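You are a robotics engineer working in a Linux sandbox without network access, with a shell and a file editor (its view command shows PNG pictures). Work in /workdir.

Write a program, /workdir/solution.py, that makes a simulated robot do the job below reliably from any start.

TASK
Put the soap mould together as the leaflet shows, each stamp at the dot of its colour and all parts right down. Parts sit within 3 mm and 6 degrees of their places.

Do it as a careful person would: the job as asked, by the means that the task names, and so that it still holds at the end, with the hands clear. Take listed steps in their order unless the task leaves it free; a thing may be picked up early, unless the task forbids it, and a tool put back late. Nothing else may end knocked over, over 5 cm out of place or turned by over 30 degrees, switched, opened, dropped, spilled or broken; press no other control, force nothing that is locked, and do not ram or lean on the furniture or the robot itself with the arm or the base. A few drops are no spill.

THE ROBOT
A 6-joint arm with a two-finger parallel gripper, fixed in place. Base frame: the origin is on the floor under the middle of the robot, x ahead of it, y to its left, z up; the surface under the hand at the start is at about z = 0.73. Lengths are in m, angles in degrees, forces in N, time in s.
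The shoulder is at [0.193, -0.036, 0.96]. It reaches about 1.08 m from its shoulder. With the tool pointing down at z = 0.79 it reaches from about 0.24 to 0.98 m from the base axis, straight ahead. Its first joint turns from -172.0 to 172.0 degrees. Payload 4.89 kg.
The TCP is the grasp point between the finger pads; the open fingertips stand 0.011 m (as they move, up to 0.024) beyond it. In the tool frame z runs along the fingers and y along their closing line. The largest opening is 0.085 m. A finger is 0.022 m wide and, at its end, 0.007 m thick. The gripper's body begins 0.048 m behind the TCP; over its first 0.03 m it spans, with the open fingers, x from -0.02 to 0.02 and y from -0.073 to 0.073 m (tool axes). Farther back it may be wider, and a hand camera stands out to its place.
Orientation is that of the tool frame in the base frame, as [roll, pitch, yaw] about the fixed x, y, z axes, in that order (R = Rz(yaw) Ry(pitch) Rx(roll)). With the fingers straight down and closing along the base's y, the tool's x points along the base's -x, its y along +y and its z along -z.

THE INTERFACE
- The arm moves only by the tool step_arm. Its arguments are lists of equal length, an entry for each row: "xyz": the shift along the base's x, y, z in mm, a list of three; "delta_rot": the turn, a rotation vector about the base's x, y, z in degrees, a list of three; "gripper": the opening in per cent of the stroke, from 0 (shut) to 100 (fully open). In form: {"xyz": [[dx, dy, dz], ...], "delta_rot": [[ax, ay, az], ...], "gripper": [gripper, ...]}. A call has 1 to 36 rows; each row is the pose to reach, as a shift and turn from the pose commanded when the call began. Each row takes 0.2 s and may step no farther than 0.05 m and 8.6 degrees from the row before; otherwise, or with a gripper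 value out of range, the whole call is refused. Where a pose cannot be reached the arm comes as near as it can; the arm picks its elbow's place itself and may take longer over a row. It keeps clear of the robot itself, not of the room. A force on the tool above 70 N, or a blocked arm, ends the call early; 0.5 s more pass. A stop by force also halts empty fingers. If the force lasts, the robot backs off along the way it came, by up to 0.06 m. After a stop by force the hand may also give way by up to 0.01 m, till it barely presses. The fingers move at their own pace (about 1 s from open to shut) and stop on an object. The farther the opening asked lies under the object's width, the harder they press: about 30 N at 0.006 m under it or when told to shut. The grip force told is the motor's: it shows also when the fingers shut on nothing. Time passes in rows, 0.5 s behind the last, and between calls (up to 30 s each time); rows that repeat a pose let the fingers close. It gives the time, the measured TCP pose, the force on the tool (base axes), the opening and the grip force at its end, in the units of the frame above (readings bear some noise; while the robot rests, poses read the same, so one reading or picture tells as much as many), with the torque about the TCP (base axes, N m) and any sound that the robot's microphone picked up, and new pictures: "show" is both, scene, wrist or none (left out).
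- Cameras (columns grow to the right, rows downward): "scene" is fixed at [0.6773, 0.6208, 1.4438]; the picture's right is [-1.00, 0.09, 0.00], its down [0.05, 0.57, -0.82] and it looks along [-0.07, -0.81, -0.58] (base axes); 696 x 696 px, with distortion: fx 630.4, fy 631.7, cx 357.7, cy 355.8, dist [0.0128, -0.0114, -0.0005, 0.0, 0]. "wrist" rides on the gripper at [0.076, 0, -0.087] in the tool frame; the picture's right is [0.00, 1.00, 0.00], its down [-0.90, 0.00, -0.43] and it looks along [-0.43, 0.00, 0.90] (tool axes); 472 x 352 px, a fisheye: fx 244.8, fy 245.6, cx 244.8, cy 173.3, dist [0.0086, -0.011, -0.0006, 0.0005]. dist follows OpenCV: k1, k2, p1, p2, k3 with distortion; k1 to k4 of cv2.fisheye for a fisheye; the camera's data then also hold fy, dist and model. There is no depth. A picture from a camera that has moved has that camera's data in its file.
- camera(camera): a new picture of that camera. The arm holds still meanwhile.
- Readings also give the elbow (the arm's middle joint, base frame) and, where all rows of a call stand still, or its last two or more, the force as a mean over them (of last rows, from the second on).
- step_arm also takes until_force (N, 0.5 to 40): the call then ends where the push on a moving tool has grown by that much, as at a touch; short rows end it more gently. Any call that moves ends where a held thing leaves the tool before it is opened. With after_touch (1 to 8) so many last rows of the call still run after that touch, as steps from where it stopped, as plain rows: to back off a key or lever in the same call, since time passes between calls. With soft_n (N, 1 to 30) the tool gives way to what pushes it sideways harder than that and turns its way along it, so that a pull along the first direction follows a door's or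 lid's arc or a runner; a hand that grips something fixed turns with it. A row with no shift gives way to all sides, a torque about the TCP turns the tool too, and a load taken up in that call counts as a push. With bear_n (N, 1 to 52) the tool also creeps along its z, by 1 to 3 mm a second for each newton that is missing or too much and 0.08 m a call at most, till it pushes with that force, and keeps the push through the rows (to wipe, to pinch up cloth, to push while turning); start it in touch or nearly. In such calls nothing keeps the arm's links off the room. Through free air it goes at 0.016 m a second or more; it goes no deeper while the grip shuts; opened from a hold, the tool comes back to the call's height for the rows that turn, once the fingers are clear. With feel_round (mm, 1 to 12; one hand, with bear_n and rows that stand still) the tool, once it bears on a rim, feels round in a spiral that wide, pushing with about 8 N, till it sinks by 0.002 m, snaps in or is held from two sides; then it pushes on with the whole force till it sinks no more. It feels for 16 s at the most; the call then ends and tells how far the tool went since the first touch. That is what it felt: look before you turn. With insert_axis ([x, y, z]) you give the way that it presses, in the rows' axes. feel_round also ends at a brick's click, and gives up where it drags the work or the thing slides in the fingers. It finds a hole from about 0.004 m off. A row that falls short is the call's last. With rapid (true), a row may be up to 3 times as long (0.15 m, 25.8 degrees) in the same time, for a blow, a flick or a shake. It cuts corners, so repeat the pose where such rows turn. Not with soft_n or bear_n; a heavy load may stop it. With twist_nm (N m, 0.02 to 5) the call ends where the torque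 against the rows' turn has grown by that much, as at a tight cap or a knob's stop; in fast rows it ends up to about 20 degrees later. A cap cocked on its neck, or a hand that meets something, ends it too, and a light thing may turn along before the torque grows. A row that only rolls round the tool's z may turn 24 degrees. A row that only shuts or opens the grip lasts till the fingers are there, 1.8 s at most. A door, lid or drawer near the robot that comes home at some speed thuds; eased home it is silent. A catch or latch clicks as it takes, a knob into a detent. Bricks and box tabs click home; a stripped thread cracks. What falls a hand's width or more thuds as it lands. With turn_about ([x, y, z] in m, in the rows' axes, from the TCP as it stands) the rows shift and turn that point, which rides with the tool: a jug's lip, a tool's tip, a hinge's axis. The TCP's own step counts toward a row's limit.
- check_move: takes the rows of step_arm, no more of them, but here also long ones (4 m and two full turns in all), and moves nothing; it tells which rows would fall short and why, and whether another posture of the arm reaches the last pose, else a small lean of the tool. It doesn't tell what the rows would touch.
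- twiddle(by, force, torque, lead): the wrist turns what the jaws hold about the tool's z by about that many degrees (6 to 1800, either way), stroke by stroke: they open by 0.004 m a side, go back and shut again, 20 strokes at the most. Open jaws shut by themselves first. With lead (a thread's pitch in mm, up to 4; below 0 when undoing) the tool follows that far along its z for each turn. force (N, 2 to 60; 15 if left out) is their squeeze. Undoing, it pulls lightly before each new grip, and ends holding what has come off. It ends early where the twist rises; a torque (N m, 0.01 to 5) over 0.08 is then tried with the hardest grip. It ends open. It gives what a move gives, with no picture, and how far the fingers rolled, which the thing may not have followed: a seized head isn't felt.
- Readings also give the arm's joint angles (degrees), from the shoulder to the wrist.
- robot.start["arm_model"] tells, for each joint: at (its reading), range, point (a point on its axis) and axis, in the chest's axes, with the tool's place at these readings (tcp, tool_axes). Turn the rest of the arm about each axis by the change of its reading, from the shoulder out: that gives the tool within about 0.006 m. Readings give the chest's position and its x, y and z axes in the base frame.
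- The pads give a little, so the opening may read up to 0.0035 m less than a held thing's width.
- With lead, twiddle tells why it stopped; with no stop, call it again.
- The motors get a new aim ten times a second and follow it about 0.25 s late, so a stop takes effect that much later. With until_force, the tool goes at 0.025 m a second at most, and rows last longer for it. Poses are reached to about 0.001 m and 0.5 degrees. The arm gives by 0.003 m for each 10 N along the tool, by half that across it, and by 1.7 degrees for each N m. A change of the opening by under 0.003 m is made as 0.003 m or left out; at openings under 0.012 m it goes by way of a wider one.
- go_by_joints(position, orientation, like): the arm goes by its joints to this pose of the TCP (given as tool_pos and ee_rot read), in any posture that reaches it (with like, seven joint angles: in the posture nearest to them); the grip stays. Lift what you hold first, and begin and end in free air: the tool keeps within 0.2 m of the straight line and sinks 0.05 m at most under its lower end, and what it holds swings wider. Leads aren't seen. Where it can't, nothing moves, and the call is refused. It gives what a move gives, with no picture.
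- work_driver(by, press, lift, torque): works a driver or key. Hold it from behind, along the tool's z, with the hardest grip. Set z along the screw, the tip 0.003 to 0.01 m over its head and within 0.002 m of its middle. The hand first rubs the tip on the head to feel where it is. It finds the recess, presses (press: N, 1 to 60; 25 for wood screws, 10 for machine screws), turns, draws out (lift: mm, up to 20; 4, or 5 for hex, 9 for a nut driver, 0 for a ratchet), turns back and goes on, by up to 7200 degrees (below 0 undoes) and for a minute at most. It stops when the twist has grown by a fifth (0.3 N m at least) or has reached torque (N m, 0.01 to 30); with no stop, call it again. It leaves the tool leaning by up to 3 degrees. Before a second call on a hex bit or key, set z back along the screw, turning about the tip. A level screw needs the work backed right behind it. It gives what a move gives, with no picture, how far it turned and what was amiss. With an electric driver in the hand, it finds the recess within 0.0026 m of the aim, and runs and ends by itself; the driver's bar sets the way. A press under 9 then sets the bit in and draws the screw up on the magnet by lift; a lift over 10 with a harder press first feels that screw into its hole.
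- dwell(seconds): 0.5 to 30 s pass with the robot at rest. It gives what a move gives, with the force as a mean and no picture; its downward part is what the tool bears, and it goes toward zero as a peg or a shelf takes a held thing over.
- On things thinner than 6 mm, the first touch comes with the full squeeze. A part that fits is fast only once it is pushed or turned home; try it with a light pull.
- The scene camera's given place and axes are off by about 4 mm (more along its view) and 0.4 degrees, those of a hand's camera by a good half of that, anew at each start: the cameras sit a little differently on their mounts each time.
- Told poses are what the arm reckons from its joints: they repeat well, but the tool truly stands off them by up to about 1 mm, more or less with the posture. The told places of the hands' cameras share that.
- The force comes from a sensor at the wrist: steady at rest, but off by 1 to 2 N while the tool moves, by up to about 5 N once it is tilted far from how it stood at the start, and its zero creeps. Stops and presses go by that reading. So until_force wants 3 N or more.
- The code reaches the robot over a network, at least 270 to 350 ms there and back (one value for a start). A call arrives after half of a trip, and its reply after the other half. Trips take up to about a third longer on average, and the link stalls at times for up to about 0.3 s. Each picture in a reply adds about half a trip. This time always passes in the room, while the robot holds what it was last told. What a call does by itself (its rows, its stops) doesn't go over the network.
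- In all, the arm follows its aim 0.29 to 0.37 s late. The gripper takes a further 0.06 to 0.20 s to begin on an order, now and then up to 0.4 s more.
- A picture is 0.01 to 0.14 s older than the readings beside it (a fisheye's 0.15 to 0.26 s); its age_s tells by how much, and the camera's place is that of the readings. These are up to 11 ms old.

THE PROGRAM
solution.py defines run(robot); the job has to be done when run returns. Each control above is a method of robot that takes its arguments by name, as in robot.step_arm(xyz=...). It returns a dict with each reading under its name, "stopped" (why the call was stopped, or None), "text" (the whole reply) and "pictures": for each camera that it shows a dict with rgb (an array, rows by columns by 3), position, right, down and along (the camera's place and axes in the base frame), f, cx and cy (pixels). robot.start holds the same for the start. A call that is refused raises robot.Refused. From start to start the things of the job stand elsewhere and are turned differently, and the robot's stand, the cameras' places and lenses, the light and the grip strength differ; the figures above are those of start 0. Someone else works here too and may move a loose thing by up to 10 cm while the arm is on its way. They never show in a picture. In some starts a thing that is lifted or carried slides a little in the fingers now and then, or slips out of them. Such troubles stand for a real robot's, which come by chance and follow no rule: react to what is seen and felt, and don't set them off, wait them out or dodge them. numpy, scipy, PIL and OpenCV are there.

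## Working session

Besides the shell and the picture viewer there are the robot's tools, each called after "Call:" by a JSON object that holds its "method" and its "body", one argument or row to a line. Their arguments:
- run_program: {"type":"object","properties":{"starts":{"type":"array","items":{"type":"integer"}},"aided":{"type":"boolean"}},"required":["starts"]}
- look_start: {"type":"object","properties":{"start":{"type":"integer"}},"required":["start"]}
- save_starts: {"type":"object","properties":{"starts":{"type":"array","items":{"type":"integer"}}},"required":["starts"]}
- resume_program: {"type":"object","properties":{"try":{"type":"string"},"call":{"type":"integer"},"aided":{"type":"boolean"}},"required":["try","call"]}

Start 0 reads:
clock: 0.0
tool_pos: [0.0755, -0.4532, 1.0478]
ee_rot: [-180.0, 0.1, 179.9]
ft_force: [0.0, 0.0, 0.0]
moment: [0.0, 0.0, 0.0]
opening: 0.0851
gripper_force: 0.0
joint angles: [-105.3, -6.4, 0.0, 110.1, 103.6, 89.9, -105.2]
elbow: [0.0791, 0.044, 1.3818]
chest position: [-0.0001, -0.0002, 0.9601]
chest axes: [[1.0, 0.0004, 0.0], [-0.0004, 1.0, 0.0], [0.0, 0.0, 1.0]]
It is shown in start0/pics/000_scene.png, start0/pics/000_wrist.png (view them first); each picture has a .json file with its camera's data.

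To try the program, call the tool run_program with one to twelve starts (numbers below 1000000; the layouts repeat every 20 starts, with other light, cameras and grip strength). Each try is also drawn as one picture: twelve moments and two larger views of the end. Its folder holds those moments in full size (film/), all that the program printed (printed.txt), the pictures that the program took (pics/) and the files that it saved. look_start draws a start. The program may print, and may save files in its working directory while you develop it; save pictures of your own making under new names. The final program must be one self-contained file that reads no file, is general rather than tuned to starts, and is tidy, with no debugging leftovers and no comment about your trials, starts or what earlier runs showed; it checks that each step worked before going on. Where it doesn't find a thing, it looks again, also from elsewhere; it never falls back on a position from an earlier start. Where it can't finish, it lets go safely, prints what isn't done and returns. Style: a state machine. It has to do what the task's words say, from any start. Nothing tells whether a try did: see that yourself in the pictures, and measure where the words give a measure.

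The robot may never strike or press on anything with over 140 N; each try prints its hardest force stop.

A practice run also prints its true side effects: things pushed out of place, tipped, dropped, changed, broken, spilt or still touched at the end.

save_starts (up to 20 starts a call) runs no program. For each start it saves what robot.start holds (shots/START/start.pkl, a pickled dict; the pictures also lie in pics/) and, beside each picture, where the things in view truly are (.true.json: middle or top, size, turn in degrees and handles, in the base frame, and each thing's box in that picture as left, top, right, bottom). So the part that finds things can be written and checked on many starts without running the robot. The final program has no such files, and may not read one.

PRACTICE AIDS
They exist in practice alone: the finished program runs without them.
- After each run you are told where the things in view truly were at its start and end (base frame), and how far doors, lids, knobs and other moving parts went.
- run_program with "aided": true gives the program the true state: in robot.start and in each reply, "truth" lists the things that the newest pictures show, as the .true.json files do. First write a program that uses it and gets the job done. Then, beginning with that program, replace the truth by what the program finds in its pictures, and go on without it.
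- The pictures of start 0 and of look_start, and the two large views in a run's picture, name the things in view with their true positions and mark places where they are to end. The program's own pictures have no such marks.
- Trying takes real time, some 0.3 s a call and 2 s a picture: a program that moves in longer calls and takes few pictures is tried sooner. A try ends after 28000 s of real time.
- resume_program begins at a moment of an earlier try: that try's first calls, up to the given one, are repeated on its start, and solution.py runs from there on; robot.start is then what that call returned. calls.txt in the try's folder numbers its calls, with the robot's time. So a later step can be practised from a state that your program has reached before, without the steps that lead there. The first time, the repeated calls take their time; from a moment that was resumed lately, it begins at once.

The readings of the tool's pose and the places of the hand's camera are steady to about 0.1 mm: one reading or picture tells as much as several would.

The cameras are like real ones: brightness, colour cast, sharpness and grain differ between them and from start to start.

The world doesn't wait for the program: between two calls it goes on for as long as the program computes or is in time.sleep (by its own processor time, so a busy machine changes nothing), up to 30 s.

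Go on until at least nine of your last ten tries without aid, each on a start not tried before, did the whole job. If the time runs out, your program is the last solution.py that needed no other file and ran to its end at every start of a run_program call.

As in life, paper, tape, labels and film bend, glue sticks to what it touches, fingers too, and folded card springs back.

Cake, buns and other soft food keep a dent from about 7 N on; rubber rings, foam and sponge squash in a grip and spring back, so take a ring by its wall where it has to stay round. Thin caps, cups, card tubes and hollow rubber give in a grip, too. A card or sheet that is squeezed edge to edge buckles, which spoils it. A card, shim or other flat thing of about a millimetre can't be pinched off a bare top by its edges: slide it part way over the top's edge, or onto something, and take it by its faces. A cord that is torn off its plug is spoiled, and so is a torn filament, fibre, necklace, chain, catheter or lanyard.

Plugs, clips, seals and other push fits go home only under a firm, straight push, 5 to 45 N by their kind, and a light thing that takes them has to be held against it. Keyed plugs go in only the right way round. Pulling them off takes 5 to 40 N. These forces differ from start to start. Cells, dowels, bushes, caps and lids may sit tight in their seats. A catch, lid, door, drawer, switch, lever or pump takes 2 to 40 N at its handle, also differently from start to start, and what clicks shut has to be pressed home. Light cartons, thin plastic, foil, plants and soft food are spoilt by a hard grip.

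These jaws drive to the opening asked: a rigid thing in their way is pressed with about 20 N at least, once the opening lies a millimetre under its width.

```bash
cd /workdir && ls -laR . | head -50 && cat start0/pics/*.json; nproc; free -g; python3 -c "import cv2, scipy, numpy, sys; print(cv2.__version__, scipy.__version__, numpy.__version__, sys.version)"
```

```text
.:
total 16
drwxr-xr-x  4 agent agent 4096 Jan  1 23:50 .
drwxr-xr-x 22 root  root  4096 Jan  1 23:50 ..
drwxr-xr-x  2 agent agent 4096 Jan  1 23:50 pics
drwxr-xr-x  3 agent agent 4096 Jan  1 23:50 start0

./pics:
total 8
drwxr-xr-x 2 agent agent 4096 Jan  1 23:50 .
drwxr-xr-x 4 agent agent 4096 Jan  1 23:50 ..

./start0:
total 12
drwxr-xr-x 3 agent agent 4096 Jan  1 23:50 .
drwxr-xr-x 4 agent agent 4096 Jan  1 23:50 ..
drwxr-xr-x 2 agent agent 4096 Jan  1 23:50 pics

./start0/pics:
total 1024
drwxr-xr-x 2 agent agent   4096 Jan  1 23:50 .
drwxr-xr-x 3 agent agent   4096 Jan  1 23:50 ..
-rw-r--r-- 1 agent agent    273 Jan  1  1970 000_scene.json
-rw-r--r-- 1 agent agent 755897 Jan  1  1970 000_scene.png
-rw-r--r-- 1 agent agent    274 Jan  1  1970 000_wrist.json
-rw-r--r-- 1 agent agent 272930 Jan  1  1970 000_wrist.png
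{"position": [0.6773, 0.6208, 1.4438], "right": [-0.996, 0.0899, 0.0], "down": [0.0519, 0.5748, -0.8166], "along": [-0.0734, -0.8133, -0.5772], "f": 630.4, "cx": 357.7, "cy": 355.8, "fy": 631.7, "dist": [0.0128, -0.0114, -0.0005, 0.0, 0], "model": "radial", "age_s": 0.025}{"position": [-0.0007, -0.4537, 1.1346], "right": [0.001, 1.0, -0.0011], "down": [0.9023, -0.0004, 0.4312], "along": [0.4312, -0.0015, -0.9023], "f": 244.8, "cx": 244.8, "cy": 173.3, "fy": 245.6, "dist": [0.0086, -0.011, -0.0006, 0.0005], "model": "fisheye", "age_s": 0.186}2
               total        used        free      shared  buff/cache   available
Mem:               3           0           3           0           0           3
Swap:              0           0           0
4.12.0 1.16.1 2.3.5 3.13.15 (main, Aug  5 2026, 12:25:43) [GCC 15.3.0]
```

View /workdir/start0/pics/000_scene.png

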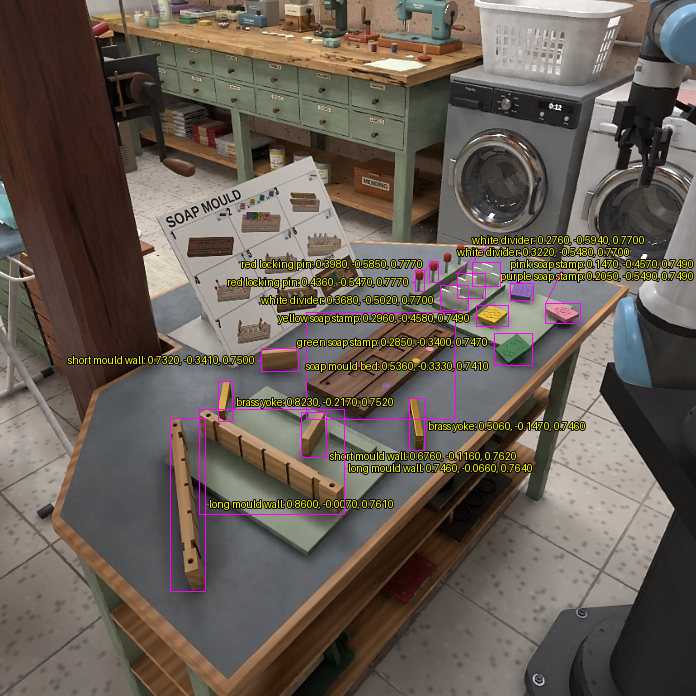

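View /workdir/start0/pics/000_wrist.png

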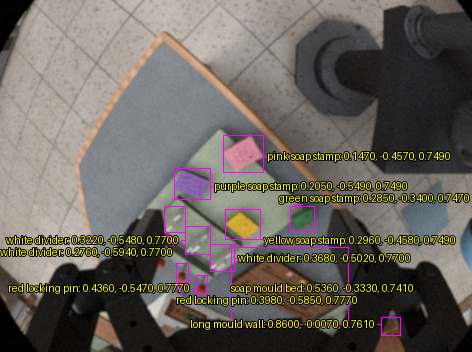

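Call:
{"method": "save_starts", "body": {
  "starts": [0,1,2,3,4,5,6,7,8,9,10,11,12,13,14,15,16,17,18,19]
}}

```text
shots/0: start.pkl, pics/000_scene.true.json, pics/000_wrist.true.json
shots/1: start.pkl, pics/000_scene.true.json, pics/000_wrist.true.json
shots/2: start.pkl, pics/000_scene.true.json, pics/000_wrist.true.json
shots/3: start.pkl, pics/000_scene.true.json, pics/000_wrist.true.json
shots/4: start.pkl, pics/000_scene.true.json, pics/000_wrist.true.json
shots/5: start.pkl, pics/000_scene.true.json, pics/000_wrist.true.json
shots/6: start.pkl, pics/000_scene.true.json, pics/000_wrist.true.json
shots/7: start.pkl, pics/000_scene.true.json, pics/000_wrist.true.json
shots/8: start.pkl, pics/000_scene.true.json, pics/000_wrist.true.json
shots/9: start.pkl, pics/000_scene.true.json, pics/000_wrist.true.json
shots/10: start.pkl, pics/000_scene.true.json, pics/000_wrist.true.json
shots/11: start.pkl, pics/000_scene.true.json, pics/000_wrist.true.json
shots/12: start.pkl, pics/000_scene.true.json, pics/000_wrist.true.json
shots/13: start.pkl, pics/000_scene.true.json, pics/000_wrist.true.json
shots/14: start.pkl, pics/000_scene.true.json, pics/000_wrist.true.json
shots/15: start.pkl, pics/000_scene.true.json, pics/000_wrist.true.json
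shots/16: start.pkl, pics/000_scene.true.json, pics/000_wrist.true.json
shots/17: start.pkl, pics/000_scene.true.json, pics/000_wrist.true.json
shots/18: start.pkl, pics/000_scene.true.json, pics/000_wrist.true.json
shots/19: start.pkl, pics/000_scene.true.json, pics/000_wrist.true.json
```

```bash
cd /workdir && ls -R shots/0; cat shots/0/pics/000_scene.true.json; echo; python3 -c "
import pickle
d=pickle.load(open('shots/0/start.pkl','rb'))
for k,v in d.items():
    if k=='pictures':
        for c,p in v.items():
            print(c,{a:(b if a!='rgb' else b.shape) for a,b in p.items()})
    else: print(k,v)
"
```

```text
shots/0:
pics
start.pkl

shots/0/pics:
000_scene.json
000_scene.png
000_scene.true.json
000_wrist.json
000_wrist.png
000_wrist.true.json
{"time_s": 0.0, "things": [{"name": "soap mould bed", "centre": [0.536, -0.333, 0.741], "size": [0.3, 0.13, 0.022], "yaw": -133.0, "tilt": 0, "foot_top_z": [0.73, 0.752], "box": [306, 312, 455, 419]}, {"name": "purple soap stamp", "centre": [0.205, -0.549, 0.749], "size": [0.042, 0.054, 0.014], "yaw": -25.0, "tilt": 0, "foot_top_z": [0.742, 0.756], "box": [510, 283, 533, 300]}, {"name": "green soap stamp", "centre": [0.285, -0.34, 0.747], "size": [0.042, 0.054, 0.014], "yaw": -65.0, "tilt": 27, "foot_top_z": [0.726, 0.768], "box": [494, 333, 532, 365]}, {"name": "yellow soap stamp", "centre": [0.296, -0.458, 0.749], "size": [0.042, 0.054, 0.014], "yaw": -45.0, "tilt": 0, "foot_top_z": [0.742, 0.756], "box": [476, 305, 508, 326]}, {"name": "pink soap stamp", "centre": [0.147, -0.457, 0.749], "size": [0.042, 0.054, 0.014], "yaw": -150.0, "tilt": 0, "foot_top_z": [0.742, 0.756], "box": [545, 303, 580, 323]}, {"name": "long mould wall", "centre": [0.86, -0.007, 0.761], "size": [0.276, 0.016, 0.045], "yaw": 102.0, "tilt":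 5, "foot_top_z": [0.73, 0.792], "box": [170, 418, 205, 591]}, {"name": "short mould wall", "centre": [0.676, -0.116, 0.762], "size": [0.012, 0.065, 0.04], "yaw": -25.0, "tilt": 0, "foot_top_z": [0.742, 0.782], "box": [301, 412, 326, 457]}, {"name": "brass yoke", "centre": [0.506, -0.147, 0.746], "size": [0.012, 0.094, 0.032], "yaw": 177.0, "tilt": 0, "foot_top_z": [0.73, 0.762], "box": [409, 398, 424, 450]}, {"name": "long mould wall", "centre": [0.746, -0.066, 0.764], "size": [0.276, 0.016, 0.045], "yaw": -41.0, "tilt": 0, "foot_top_z": [0.742, 0.787], "box": [199, 409, 344, 514]}, {"name": "short mould wall", "centre": [0.732, -0.341, 0.75], "size": [0.012, 0.065, 0.04], "yaw": -85.0, "tilt": 0, "foot_top_z": [0.73, 0.77], "box": [261, 348, 298, 371]}, {"name": "brass yoke", "centre": [0.823, -0.217, 0.752], "size": [0.012, 0.094, 0.032], "yaw": 0.0, "tilt": 8, "foot_top_z": [0.73, 0.774], "box": [218, 381, 232, 421]}, {"name": "white divider", "centre": [0.368, -0.502, 0.77], "size": [0.004, 0.065, 0.056], "yaw": -135.0, "tilt": 0, "foot_top_z": [0.742, 0.798], "box": [440, 285, 468, 310]}, {"name": "white divider", "centre": [0.322, -0.548, 0.77], "size": [0.004, 0.065, 0.056], "yaw": -135.0, "tilt": 0, "foot_top_z": [0.742, 0.798], "box": [457, 273, 485, 298]}, {"name": "white divider", "centre": [0.276, -0.594, 0.77], "size": [0.004, 0.065, 0.056], "yaw": -135.0, "tilt": 0, "foot_top_z": [0.742, 0.798], "box": [472, 262, 500, 286]}, {"name": "red locking pin", "centre": [0.436, -0.547, 0.777], "size": [0.017, 0.017, 0.071], "yaw": -135.0, "tilt": 0, "foot_top_z": [0.742, 0.813], "box": [415, 270, 424, 291]}, {"name": "red locking pin", "centre": [0.398, -0.585, 0.777], "size": [0.017, 0.017, 0.071], "yaw": -135.0, "tilt": 0, "foot_top_z": [0.742, 0.813], "box": [429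, 261, 438, 282]}]}
stopped None
text clock: 0.0
tool_pos: [0.0755, -0.4532, 1.0478]
ee_rot: [-180.0, 0.1, 179.9]
ft_force: [0.0, 0.0, 0.0]
moment: [0.0, 0.0, 0.0]
opening: 0.0851
gripper_force: 0.0
joint angles: [-105.3, -6.4, 0.0, 110.1, 103.6, 89.9, -105.2]
elbow: [0.0791, 0.044, 1.3818]
chest position: [-0.0001, -0.0002, 0.9601]
chest axes: [[1.0, 0.0004, 0.0], [-0.0004, 1.0, 0.0], [0.0, 0.0, 1.0]]
clock 0.0
tool_pos [0.0755, -0.4532, 1.0478]
ee_rot [-180.0, 0.1, 179.9]
ft_force [0.0, 0.0, 0.0]
moment [0.0, 0.0, 0.0]
opening 0.0851
gripper_force 0.0
joint angles [-105.3, -6.4, 0.0, 110.1, 103.6, 89.9, -105.2]
elbow [0.0791, 0.044, 1.3818]
chest position [-0.0001, -0.0002, 0.9601]
chest axes [[1.0, 0.0004, 0.0], [-0.0004, 1.0, 0.0], [0.0, 0.0, 1.0]]
scene {'position': array([0.6773, 0.6208, 1.4438]), 'right': array([-0.996 ,  0.0899,  0.    ]), 'down': array([ 0.0519,  0.5748, -0.8166]), 'along': array([-0.0734, -0.8133, -0.5772]), 'f': 630.4, 'cx': 357.7, 'cy': 355.8, 'fy': 631.7, 'dist': array([ 0.0128, -0.0114, -0.0005,  0.    ,  0.    ]), 'model': 'radial', 'age_s': 0.025, 'rgb': (696, 696, 3)}
wrist {'position': array([-7.0000e-04, -4.5370e-01,  1.1346e+00]), 'right': array([ 0.001 ,  1.    , -0.0011]), 'down': array([ 9.023e-01, -4.000e-04,  4.312e-01]), 'along': array([ 0.4312, -0.0015, -0.9023]), 'f': 244.8, 'cx': 244.8, 'cy': 173.3, 'fy': 245.6, 'dist': array([ 0.0086, -0.011 , -0.0006,  0.0005]), 'model': 'fisheye', 'age_s': 0.186, 'rgb': (352, 472, 3)}
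arm_model {'at': [-105.31, -6.44, 0.0, 110.1, 103.64, 89.93, -105.21], 'range': [[-170.0, 170.0], [-95.0, 112.0], [0.0, 0.0], [2.0, 164.0], [-66.0, 273.0], [-170.0, 170.0], [-175.0, 175.0]], 'point': [[0.06, 0.0, 0.0], [0.1931, -0.0364, 0.0], [0.1931, -0.0364, 0.0], [0.0793, 0.0442, 0.4223], [-0.0212, -0.3232, 0.3298], [0.1013, -0.3568, 0.3298], [0.075, -0.4532, 0.2298]], 'axis': [[0.0, 0.0, 1.0], [0.9645, -0.264, 0.0], [0.0, 0.0, 0.0], [0.9645, -0.264, 0.0], [-0.9645, 0.264, 0.0], [0.264, 0.9645, 0.0002], [0.0012, -0.0001, -1.0]], 'slides': [False, False, False, False, False, False, False], 'tcp': [0.0752, -0.4533, 0.0877], 'tool_axes': [[-1.0, 0.0017, -0.0012], [0.0017, 1.0, -0.0001], [0.0012, -0.0001, -1.0]]}
```

View /workdir/shots/0/pics/000_scene.png

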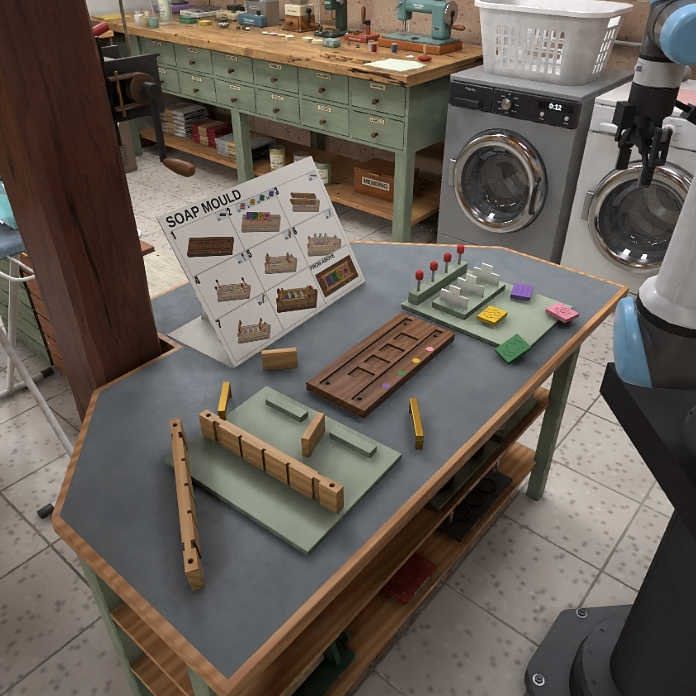

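```bash
cd /workdir && mkdir -p dev && python3 -c "
from PIL import Image
for g in range(5):
    im=Image.new('RGB',(1392,1392))
    for k in range(4):
        im.paste(Image.open(f'shots/{g*4+k}/pics/000_scene.png'),((k%2)*696,(k//2)*696))
    im.save(f'dev/m{g}.png')
"
python3 -c "
import json,pickle
for s in range(20):
    d=pickle.load(open(f'shots/{s}/start.pkl','rb'))
    print('---',s,d['tool_pos'],d['ee_rot'],d['joint angles'],d['chest position'],d['pictures']['scene']['position'],d['pictures']['scene']['f'],d['pictures']['wrist']['f'],d['pictures']['scene']['rgb'].shape,d['pictures']['wrist']['rgb'].shape)
    for t in json.load(open(f'shots/{s}/pics/000_scene.true.json'))['things']:
        print('  ',t['name'],t['centre'],t['size'],t['yaw'],t['tilt'],t['foot_top_z'])
" > dev/truths.txt; head -130 dev/truths.txt
```

```text
--- 0 [0.0755, -0.4532, 1.0478] [-180.0, 0.1, 179.9] [-105.3, -6.4, 0.0, 110.1, 103.6, 89.9, -105.2] [-0.0001, -0.0002, 0.9601] [0.6773 0.6208 1.4438] 630.4 244.8 (696, 696, 3) (352, 472, 3)
   soap mould bed [0.536, -0.333, 0.741] [0.3, 0.13, 0.022] -133.0 0 [0.73, 0.752]
   purple soap stamp [0.205, -0.549, 0.749] [0.042, 0.054, 0.014] -25.0 0 [0.742, 0.756]
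   green soap stamp [0.285, -0.34, 0.747] [0.042, 0.054, 0.014] -65.0 27 [0.726, 0.768]
   yellow soap stamp [0.296, -0.458, 0.749] [0.042, 0.054, 0.014] -45.0 0 [0.742, 0.756]
   pink soap stamp [0.147, -0.457, 0.749] [0.042, 0.054, 0.014] -150.0 0 [0.742, 0.756]
   long mould wall [0.86, -0.007, 0.761] [0.276, 0.016, 0.045] 102.0 5 [0.73, 0.792]
   short mould wall [0.676, -0.116, 0.762] [0.012, 0.065, 0.04] -25.0 0 [0.742, 0.782]
   brass yoke [0.506, -0.147, 0.746] [0.012, 0.094, 0.032] 177.0 0 [0.73, 0.762]
   long mould wall [0.746, -0.066, 0.764] [0.276, 0.016, 0.045] -41.0 0 [0.742, 0.787]
   short mould wall [0.732, -0.341, 0.75] [0.012, 0.065, 0.04] -85.0 0 [0.73, 0.77]
   brass yoke [0.823, -0.217, 0.752] [0.012, 0.094, 0.032] 0.0 8 [0.73, 0.774]
   white divider [0.368, -0.502, 0.77] [0.004, 0.065, 0.056] -135.0 0 [0.742, 0.798]
   white divider [0.322, -0.548, 0.77] [0.004, 0.065, 0.056] -135.0 0 [0.742, 0.798]
   white divider [0.276, -0.594, 0.77] [0.004, 0.065, 0.056] -135.0 0 [0.742, 0.798]
   red locking pin [0.436, -0.547, 0.777] [0.017, 0.017, 0.071] -135.0 0 [0.742, 0.813]
   red locking pin [0.398, -0.585, 0.777] [0.017, 0.017, 0.071] -135.0 0 [0.742, 0.813]
--- 1 [0.554, -0.1841, 1.015] [-180.0, 0.0, -179.9] [-35.2, 5.2, 0.0, 103.6, 108.8, 90.0, -35.2] [0.0, 0.0001, 0.96] [-0.6928 -0.8591  1.8022] 948.6 244.8 (696, 696, 3) (352, 472, 3)
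   soap mould bed [0.7, -0.36, 0.741] [0.3, 0.13, 0.022] -135.0 0 [0.73, 0.752]
   purple soap stamp [0.408, -0.558, 0.749] [0.042, 0.054, 0.014] -53.0 0 [0.742, 0.756]
   green soap stamp [0.437, -0.447, 0.749] [0.042, 0.054, 0.014] -53.0 0 [0.742, 0.756]
   yellow soap stamp [0.523, -0.471, 0.749] [0.042, 0.054, 0.014] -24.0 0 [0.742, 0.756]
   pink soap stamp [0.372, -0.409, 0.737] [0.042, 0.054, 0.014] 43.0 0 [0.73, 0.744]
   long mould wall [1.046, -0.07, 0.752] [0.276, 0.016, 0.045] 117.0 0 [0.73, 0.775]
   short mould wall [0.807, -0.158, 0.762] [0.012, 0.065, 0.04] 143.0 0 [0.742, 0.782]
   brass yoke [0.867, -0.227, 0.752] [0.012, 0.094, 0.032] 91.0 8 [0.73, 0.774]
   long mould wall [0.915, -0.09, 0.764] [0.276, 0.016, 0.045] -50.0 0 [0.742, 0.787]
   short mould wall [0.967, -0.3, 0.75] [0.012, 0.065, 0.04] 106.0 0 [0.73, 0.77]
   brass yoke [0.693, -0.177, 0.746] [0.012, 0.094, 0.032] 81.0 0 [0.73, 0.762]
   white divider [0.545, -0.556, 0.77] [0.004, 0.065, 0.056] -143.0 0 [0.742, 0.798]
   white divider [0.494, -0.596, 0.77] [0.004, 0.065, 0.056] -143.0 0 [0.742, 0.798]
   white divider [0.442, -0.635, 0.77] [0.004, 0.065, 0.056] -143.0 0 [0.742, 0.798]
   red locking pin [0.607, -0.61, 0.777] [0.017, 0.017, 0.071] -143.0 0 [0.742, 0.813]
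   red locking pin [0.564, -0.643, 0.777] [0.017, 0.017, 0.071] -143.0 0 [0.742, 0.813]
--- 2 [0.6034, -0.1173, 0.9819] [-180.0, 0.0, 180.0] [-26.1, 10.7, 0.0, 102.4, 113.1, 90.0, -26.1] [0.0001, -0.0, 0.9601] [-0.2908 -0.3592  1.3746] 744.9 244.8 (696, 696, 3) (352, 472, 3)
   soap mould bed [0.639, -0.224, 0.741] [0.3, 0.13, 0.022] -134.0 0 [0.73, 0.752]
   purple soap stamp [0.297, -0.518, 0.74] [0.042, 0.054, 0.014] -172.0 13 [0.728, 0.751]
   green soap stamp [0.324, -0.3, 0.749] [0.042, 0.054, 0.014] -156.0 0 [0.742, 0.756]
   yellow soap stamp [0.366, -0.387, 0.749] [0.042, 0.054, 0.014] 161.0 0 [0.742, 0.756]
   pink soap stamp [0.211, -0.373, 0.744] [0.042, 0.054, 0.014] -140.0 23 [0.727, 0.762]
   long mould wall [0.919, 0.059, 0.764] [0.276, 0.016, 0.045] -49.0 0 [0.742, 0.787]
   short mould wall [0.832, -0.196, 0.756] [0.012, 0.065, 0.04] 174.0 12 [0.73, 0.783]
   brass yoke [0.731, 0.01, 0.758] [0.012, 0.094, 0.032] 43.0 0 [0.742, 0.774]
   long mould wall [0.841, 0.041, 0.764] [0.276, 0.016, 0.045] -46.0 0 [0.742, 0.787]
   short mould wall [0.846, -0.051, 0.762] [0.012, 0.065, 0.04] -136.0 0 [0.742, 0.782]
   brass yoke [0.765, -0.26, 0.746] [0.012, 0.094, 0.032] -64.0 0 [0.73, 0.762]
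   white divider [0.474, -0.396, 0.77] [0.004, 0.065, 0.056] -135.0 0 [0.742, 0.798]
   white divider [0.428, -0.442, 0.77] [0.004, 0.065, 0.056] -135.0 0 [0.742, 0.798]
   white divider [0.382, -0.488, 0.77] [0.004, 0.065, 0.056] -135.0 0 [0.742, 0.798]
   red locking pin [0.542, -0.441, 0.777] [0.017, 0.017, 0.071] -135.0 0 [0.742, 0.813]
   red locking pin [0.504, -0.479, 0.777] [0.017, 0.017, 0.071] -135.0 0 [0.742, 0.813]
--- 3 [0.4886, -0.0653, 1.0557] [-179.9, 0.0, -179.9] [-26.7, -9.7, 0.0, 111.6, 102.0, 90.1, -26.8] [0.0, -0.0001, 0.96] [0.9527 0.4134 1.6072] 699.2 244.8 (696, 696, 3) (352, 472, 3)
   soap mould bed [0.736, -0.325, 0.741] [0.3, 0.13, 0.022] -135.0 0 [0.73, 0.752]
   purple soap stamp [0.444, -0.512, 0.749] [0.042, 0.054, 0.014] 23.0 0 [0.742, 0.756]
   green soap stamp [0.482, -0.31, 0.74] [0.042, 0.054, 0.014] -52.0 14 [0.728, 0.752]
   yellow soap stamp [0.521, -0.414, 0.749] [0.042, 0.054, 0.014] 25.0 0 [0.742, 0.756]
   pink soap stamp [0.392, -0.438, 0.749] [0.042, 0.054, 0.014] -3.0 0 [0.742, 0.756]
   long mould wall [1.026, 0.026, 0.762] [0.276, 0.016, 0.045] -20.0 7 [0.73, 0.793]
   short mould wall [0.741, -0.162, 0.75] [0.012, 0.065, 0.04] -120.0 0 [0.73, 0.77]
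   brass yoke [0.612, -0.256, 0.746] [0.012, 0.094, 0.032] 168.0 0 [0.73, 0.762]
   long mould wall [0.966, -0.071, 0.764] [0.276, 0.016, 0.045] -53.0 0 [0.742, 0.787]
   short mould wall [0.976, -0.297, 0.736] [0.012, 0.065, 0.04] 28.0 90 [0.73, 0.742]
   brass yoke [0.905, -0.401, 0.746] [0.012, 0.094, 0.032] 35.0 0 [0.73, 0.762]
   white divider [0.58, -0.502, 0.77] [0.004, 0.065, 0.056] -135.0 0 [0.742, 0.798]
   white divider [0.534, -0.548, 0.77] [0.004, 0.065, 0.056] -135.0 0 [0.742, 0.798]
   white divider [0.488, -0.594, 0.77] [0.004, 0.065, 0.056] -135.0 0 [0.742, 0.798]
   red locking pin [0.648, -0.547, 0.777] [0.017, 0.017, 0.071] -135.0 0 [0.742, 0.813]
   red locking pin [0.61, -0.585, 0.777] [0.017, 0.017, 0.071] -135.0 0 [0.742, 0.813]
--- 4 [0.5727, -0.2601, 1.0549] [-179.9, 0.0, -179.9] [-40.4, 10.2, 0.0, 91.8, 102.0, 90.0, -40.4] [0.0001, 0.0, 0.9601] [0.912  0.2215 1.7453] 628.7 244.8 (696, 696, 3) (352, 472, 3)
   soap mould bed [0.677, -0.406, 0.741] [0.3, 0.13, 0.022] -135.0 0 [0.73, 0.752]
   purple soap stamp [0.338, -0.683, 0.743] [0.042, 0.054, 0.014] 154.0 19 [0.727, 0.76]
   green soap stamp [0.421, -0.46, 0.749] [0.042, 0.054, 0.014] 142.0 0 [0.742, 0.756]
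   yellow soap stamp [0.437, -0.529, 0.749] [0.042, 0.054, 0.014] -45.0 0 [0.742, 0.756]
   pink soap stamp [0.269, -0.55, 0.749] [0.042, 0.054, 0.014] -129.0 0 [0.742, 0.756]
   long mould wall [0.993, -0.014, 0.752] [0.276, 0.016, 0.045] -76.0 0 [0.73, 0.775]
   short mould wall [0.61, -0.261, 0.75] [0.012, 0.065, 0.04] -101.0 0 [0.73, 0.77]
   brass yoke [0.89, -0.393, 0.746] [0.012, 0.094, 0.032] 116.0 0 [0.73, 0.762]
   long mould wall [0.88, -0.116, 0.764] [0.276, 0.016, 0.045] -49.0 0 [0.742, 0.787]
   short mould wall [0.892, -0.255, 0.762] [0.012, 0.065, 0.04] 137.0 0 [0.742, 0.782]
   brass yoke [0.827, -0.39, 0.746] [0.012, 0.094, 0.032] 132.0 0 [0.73, 0.762]
   white divider [0.509, -0.573, 0.77] [0.004, 0.065, 0.056] -135.0 0 [0.742, 0.798]
   white divider [0.463, -0.619, 0.77] [0.004, 0.065, 0.056] -135.0 0 [0.742, 0.798]
   white divider [0.417, -0.665, 0.77] [0.004, 0.065, 0.056] -135.0 0 [0.742, 0.798]
   red locking pin [0.577, -0.618, 0.777] [0.017, 0.017, 0.071] -135.0 0 [0.742, 0.813]
   red locking pin [0.539, -0.656, 0.777] [0.017, 0.017, 0.071] -135.0 0 [0.742, 0.813]
--- 5 [0.3804, -0.3345, 1.0184] [-180.0, -0.1, -179.9] [-63.0, -3.8, 0.0, 112.2, 108.4, 90.1, -63.1] [-0.0001, 0.0, 0.96] [ 0.1542 -0.7037  1.6583] 686.1 244.8 (696, 696, 3) (352, 472, 3)
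   soap mould bed [0.703, -0.433, 0.741] [0.3, 0.13, 0.022] -137.0 0 [0.73, 0.752]
   purple soap stamp [0.409, -0.628, 0.749] [0.042, 0.054, 0.014] -45.0 0 [0.742, 0.756]
   green soap stamp [0.403, -0.446, 0.74] [0.042, 0.054, 0.014] -131.0 9 [0.729, 0.751]
   yellow soap stamp [0.52, -0.454, 0.737] [0.042, 0.054, 0.014] 54.0 0 [0.73, 0.744]
   pink soap stamp [0.352, -0.548, 0.749] [0.042, 0.054, 0.014] -119.0 0 [0.742, 0.756]
   long mould wall [1.013, -0.217, 0.764] [0.276, 0.016, 0.045] -51.0 0 [0.742, 0.787]
   short mould wall [0.938, -0.368, 0.757] [0.012, 0.065, 0.04] -138.0 15 [0.73, 0.785]
   brass yoke [0.7, -0.281, 0.746] [0.012, 0.094, 0.032] -26.0 0 [0.73, 0.762]
   long mould wall [0.917, -0.167, 0.764] [0.276, 0.016, 0.045] -49.0 0 [0.742, 0.787]
   short mould wall [0.881, -0.497, 0.75] [0.012, 0.065, 0.04] -172.0 0 [0.73, 0.77]
   brass yoke [0.849, -0.18, 0.758] [0.012, 0.094, 0.032] -147.0 0 [0.742, 0.774]
   white divider [0.545, -0.608, 0.77] [0.004, 0.065, 0.056] -135.0 0 [0.742, 0.798]
   white divider [0.499, -0.654, 0.77] [0.004, 0.065, 0.056] -135.0 0 [0.742, 0.798]
   white divider [0.453, -0.7, 0.77] [0.004, 0.065, 0.056] -135.0 0 [0.742, 0.798]
   red locking pin [0.613, -0.653, 0.777] [0.017, 0.017, 0.071] -135.0 0 [0.742, 0.813]
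   red locking pin [0.574, -0.691, 0.777] [0.017, 0.017, 0.071] -135.0 0 [0.742, 0.813]
--- 6 [0.4881, -0.1168, 0.9882] [-180.0, 0.0, -179.9] [-32.9, -5.1, 0.0, 118.1, 113.0, 90.0, -32.9] [-0.0001, -0.0002, 0.9602] [0.9974 0.5659 1.5186] 625.9 244.8 (696, 696, 3) (352, 472, 3)
   soap mould bed [0.721, -0.321, 0.741] [0.3, 0.13, 0.022] -140.0 0 [0.73, 0.752]
   purple soap stamp [0.436, -0.623, 0.746] [0.042, 0.054, 0.014] 80.0 27 [0.726, 0.767]
   green soap stamp [0.458, -0.408, 0.749] [0.042, 0.054, 0.014] -45.0 0 [0.742, 0.756]
   yellow soap stamp [0.508, -0.458, 0.749] [0.042, 0.054, 0.014] -45.0 0 [0.742, 0.756]
   pink soap stamp [0.311, -0.483, 0.744] [0.042, 0.054, 0.014] 33.0 21 [0.727, 0.762]
   long mould wall [1.05, 0.01, 0.745] [0.276, 0.016, 0.045] 116.0 97 [0.73, 0.759]
   short mould wall [1.006, -0.263, 0.736] [0.012, 0.065, 0.04] 16.0 90 [0.73, 0.742]
   brass yoke [0.922, -0.205, 0.752] [0.012, 0.094, 0.032] -45.0 8 [0.73, 0.774]
   long mould wall [0.957, -0.069, 0.764] [0.276, 0.016, 0.045] -51.0 0 [0.742, 0.787]
   short mould wall [0.907, -0.142, 0.762] [0.012, 0.065, 0.04] 22.0 0 [0.742, 0.782]
   brass yoke [0.895, -0.366, 0.746] [0.012, 0.094, 0.032] 126.0 0 [0.73, 0.762]
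   white divider [0.58, -0.502, 0.77] [0.004, 0.065, 0.056] -135.0 0 [0.742, 0.798]
   white divider [0.534, -0.548, 0.77] [0.004, 0.065, 0.056] -135.0 0 [0.742, 0.798]
   white divider [0.488, -0.594, 0.77] [0.004, 0.065, 0.056] -135.0 0 [0.742, 0.798]
   red locking pin [0.648, -0.547, 0.777] [0.017, 0.017, 0.071] -135.0 0 [0.742, 0.813]
   red locking pin [0.61, -0.585, 0.777] [0.017, 0.017, 0.071] -135.0 0 [0.742, 0.813]
--- 7 [0.4508, -0.4362, 0.9821] [-180.0, 0.0, -179.9] [-61.4, 14.6, 0.0, 97.5, 112.1, 90.0, -61.4] [0.0001, 0.0, 0.96] [1.0895 0.441  1.4256] 700.6 244.8 (696, 696, 3) (352, 472, 3)
   soap mould bed [0.629, -0.273, 0.741] [0.3, 0.13, 0.022] -133.0 0 [0.73, 0.752]
   purple soap stamp [0.242, -0.509, 0.744] [0.042, 0.054, 0.014] 125.0 21 [0.727, 0.762]
   green soap stamp [0.34, -0.345, 0.749] [0.042, 0.054, 0.014] 133.0 0 [0.742, 0.756]
   yellow soap stamp [0.414, -0.411, 0.749] [0.042, 0.054, 0.014] 161.0 0 [0.742, 0.756]
   pink soap stamp [0.263, -0.397, 0.745] [0.042, 0.054, 0.014] -62.0 29 [0.726, 0.764]
   long mould wall [0.881, 0.087, 0.761] [0.276, 0.016, 0.045] 108.0 7 [0.73, 0.792]
   short mould wall [0.718, -0.019, 0.762] [0.012, 0.065, 0.04] -110.0 0 [0.742, 0.782]
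   brass yoke [0.776, -0.089, 0.758] [0.012, 0.094, 0.032] 120.0 0 [0.742, 0.774]
   long mould wall [0.845, -0.031, 0.764] [0.276, 0.016, 0.045] -45.0 0 [0.742, 0.787]
   short mould wall [0.787, -0.303, 0.75] [0.012, 0.065, 0.04] 15.0 0 [0.73, 0.77]
```

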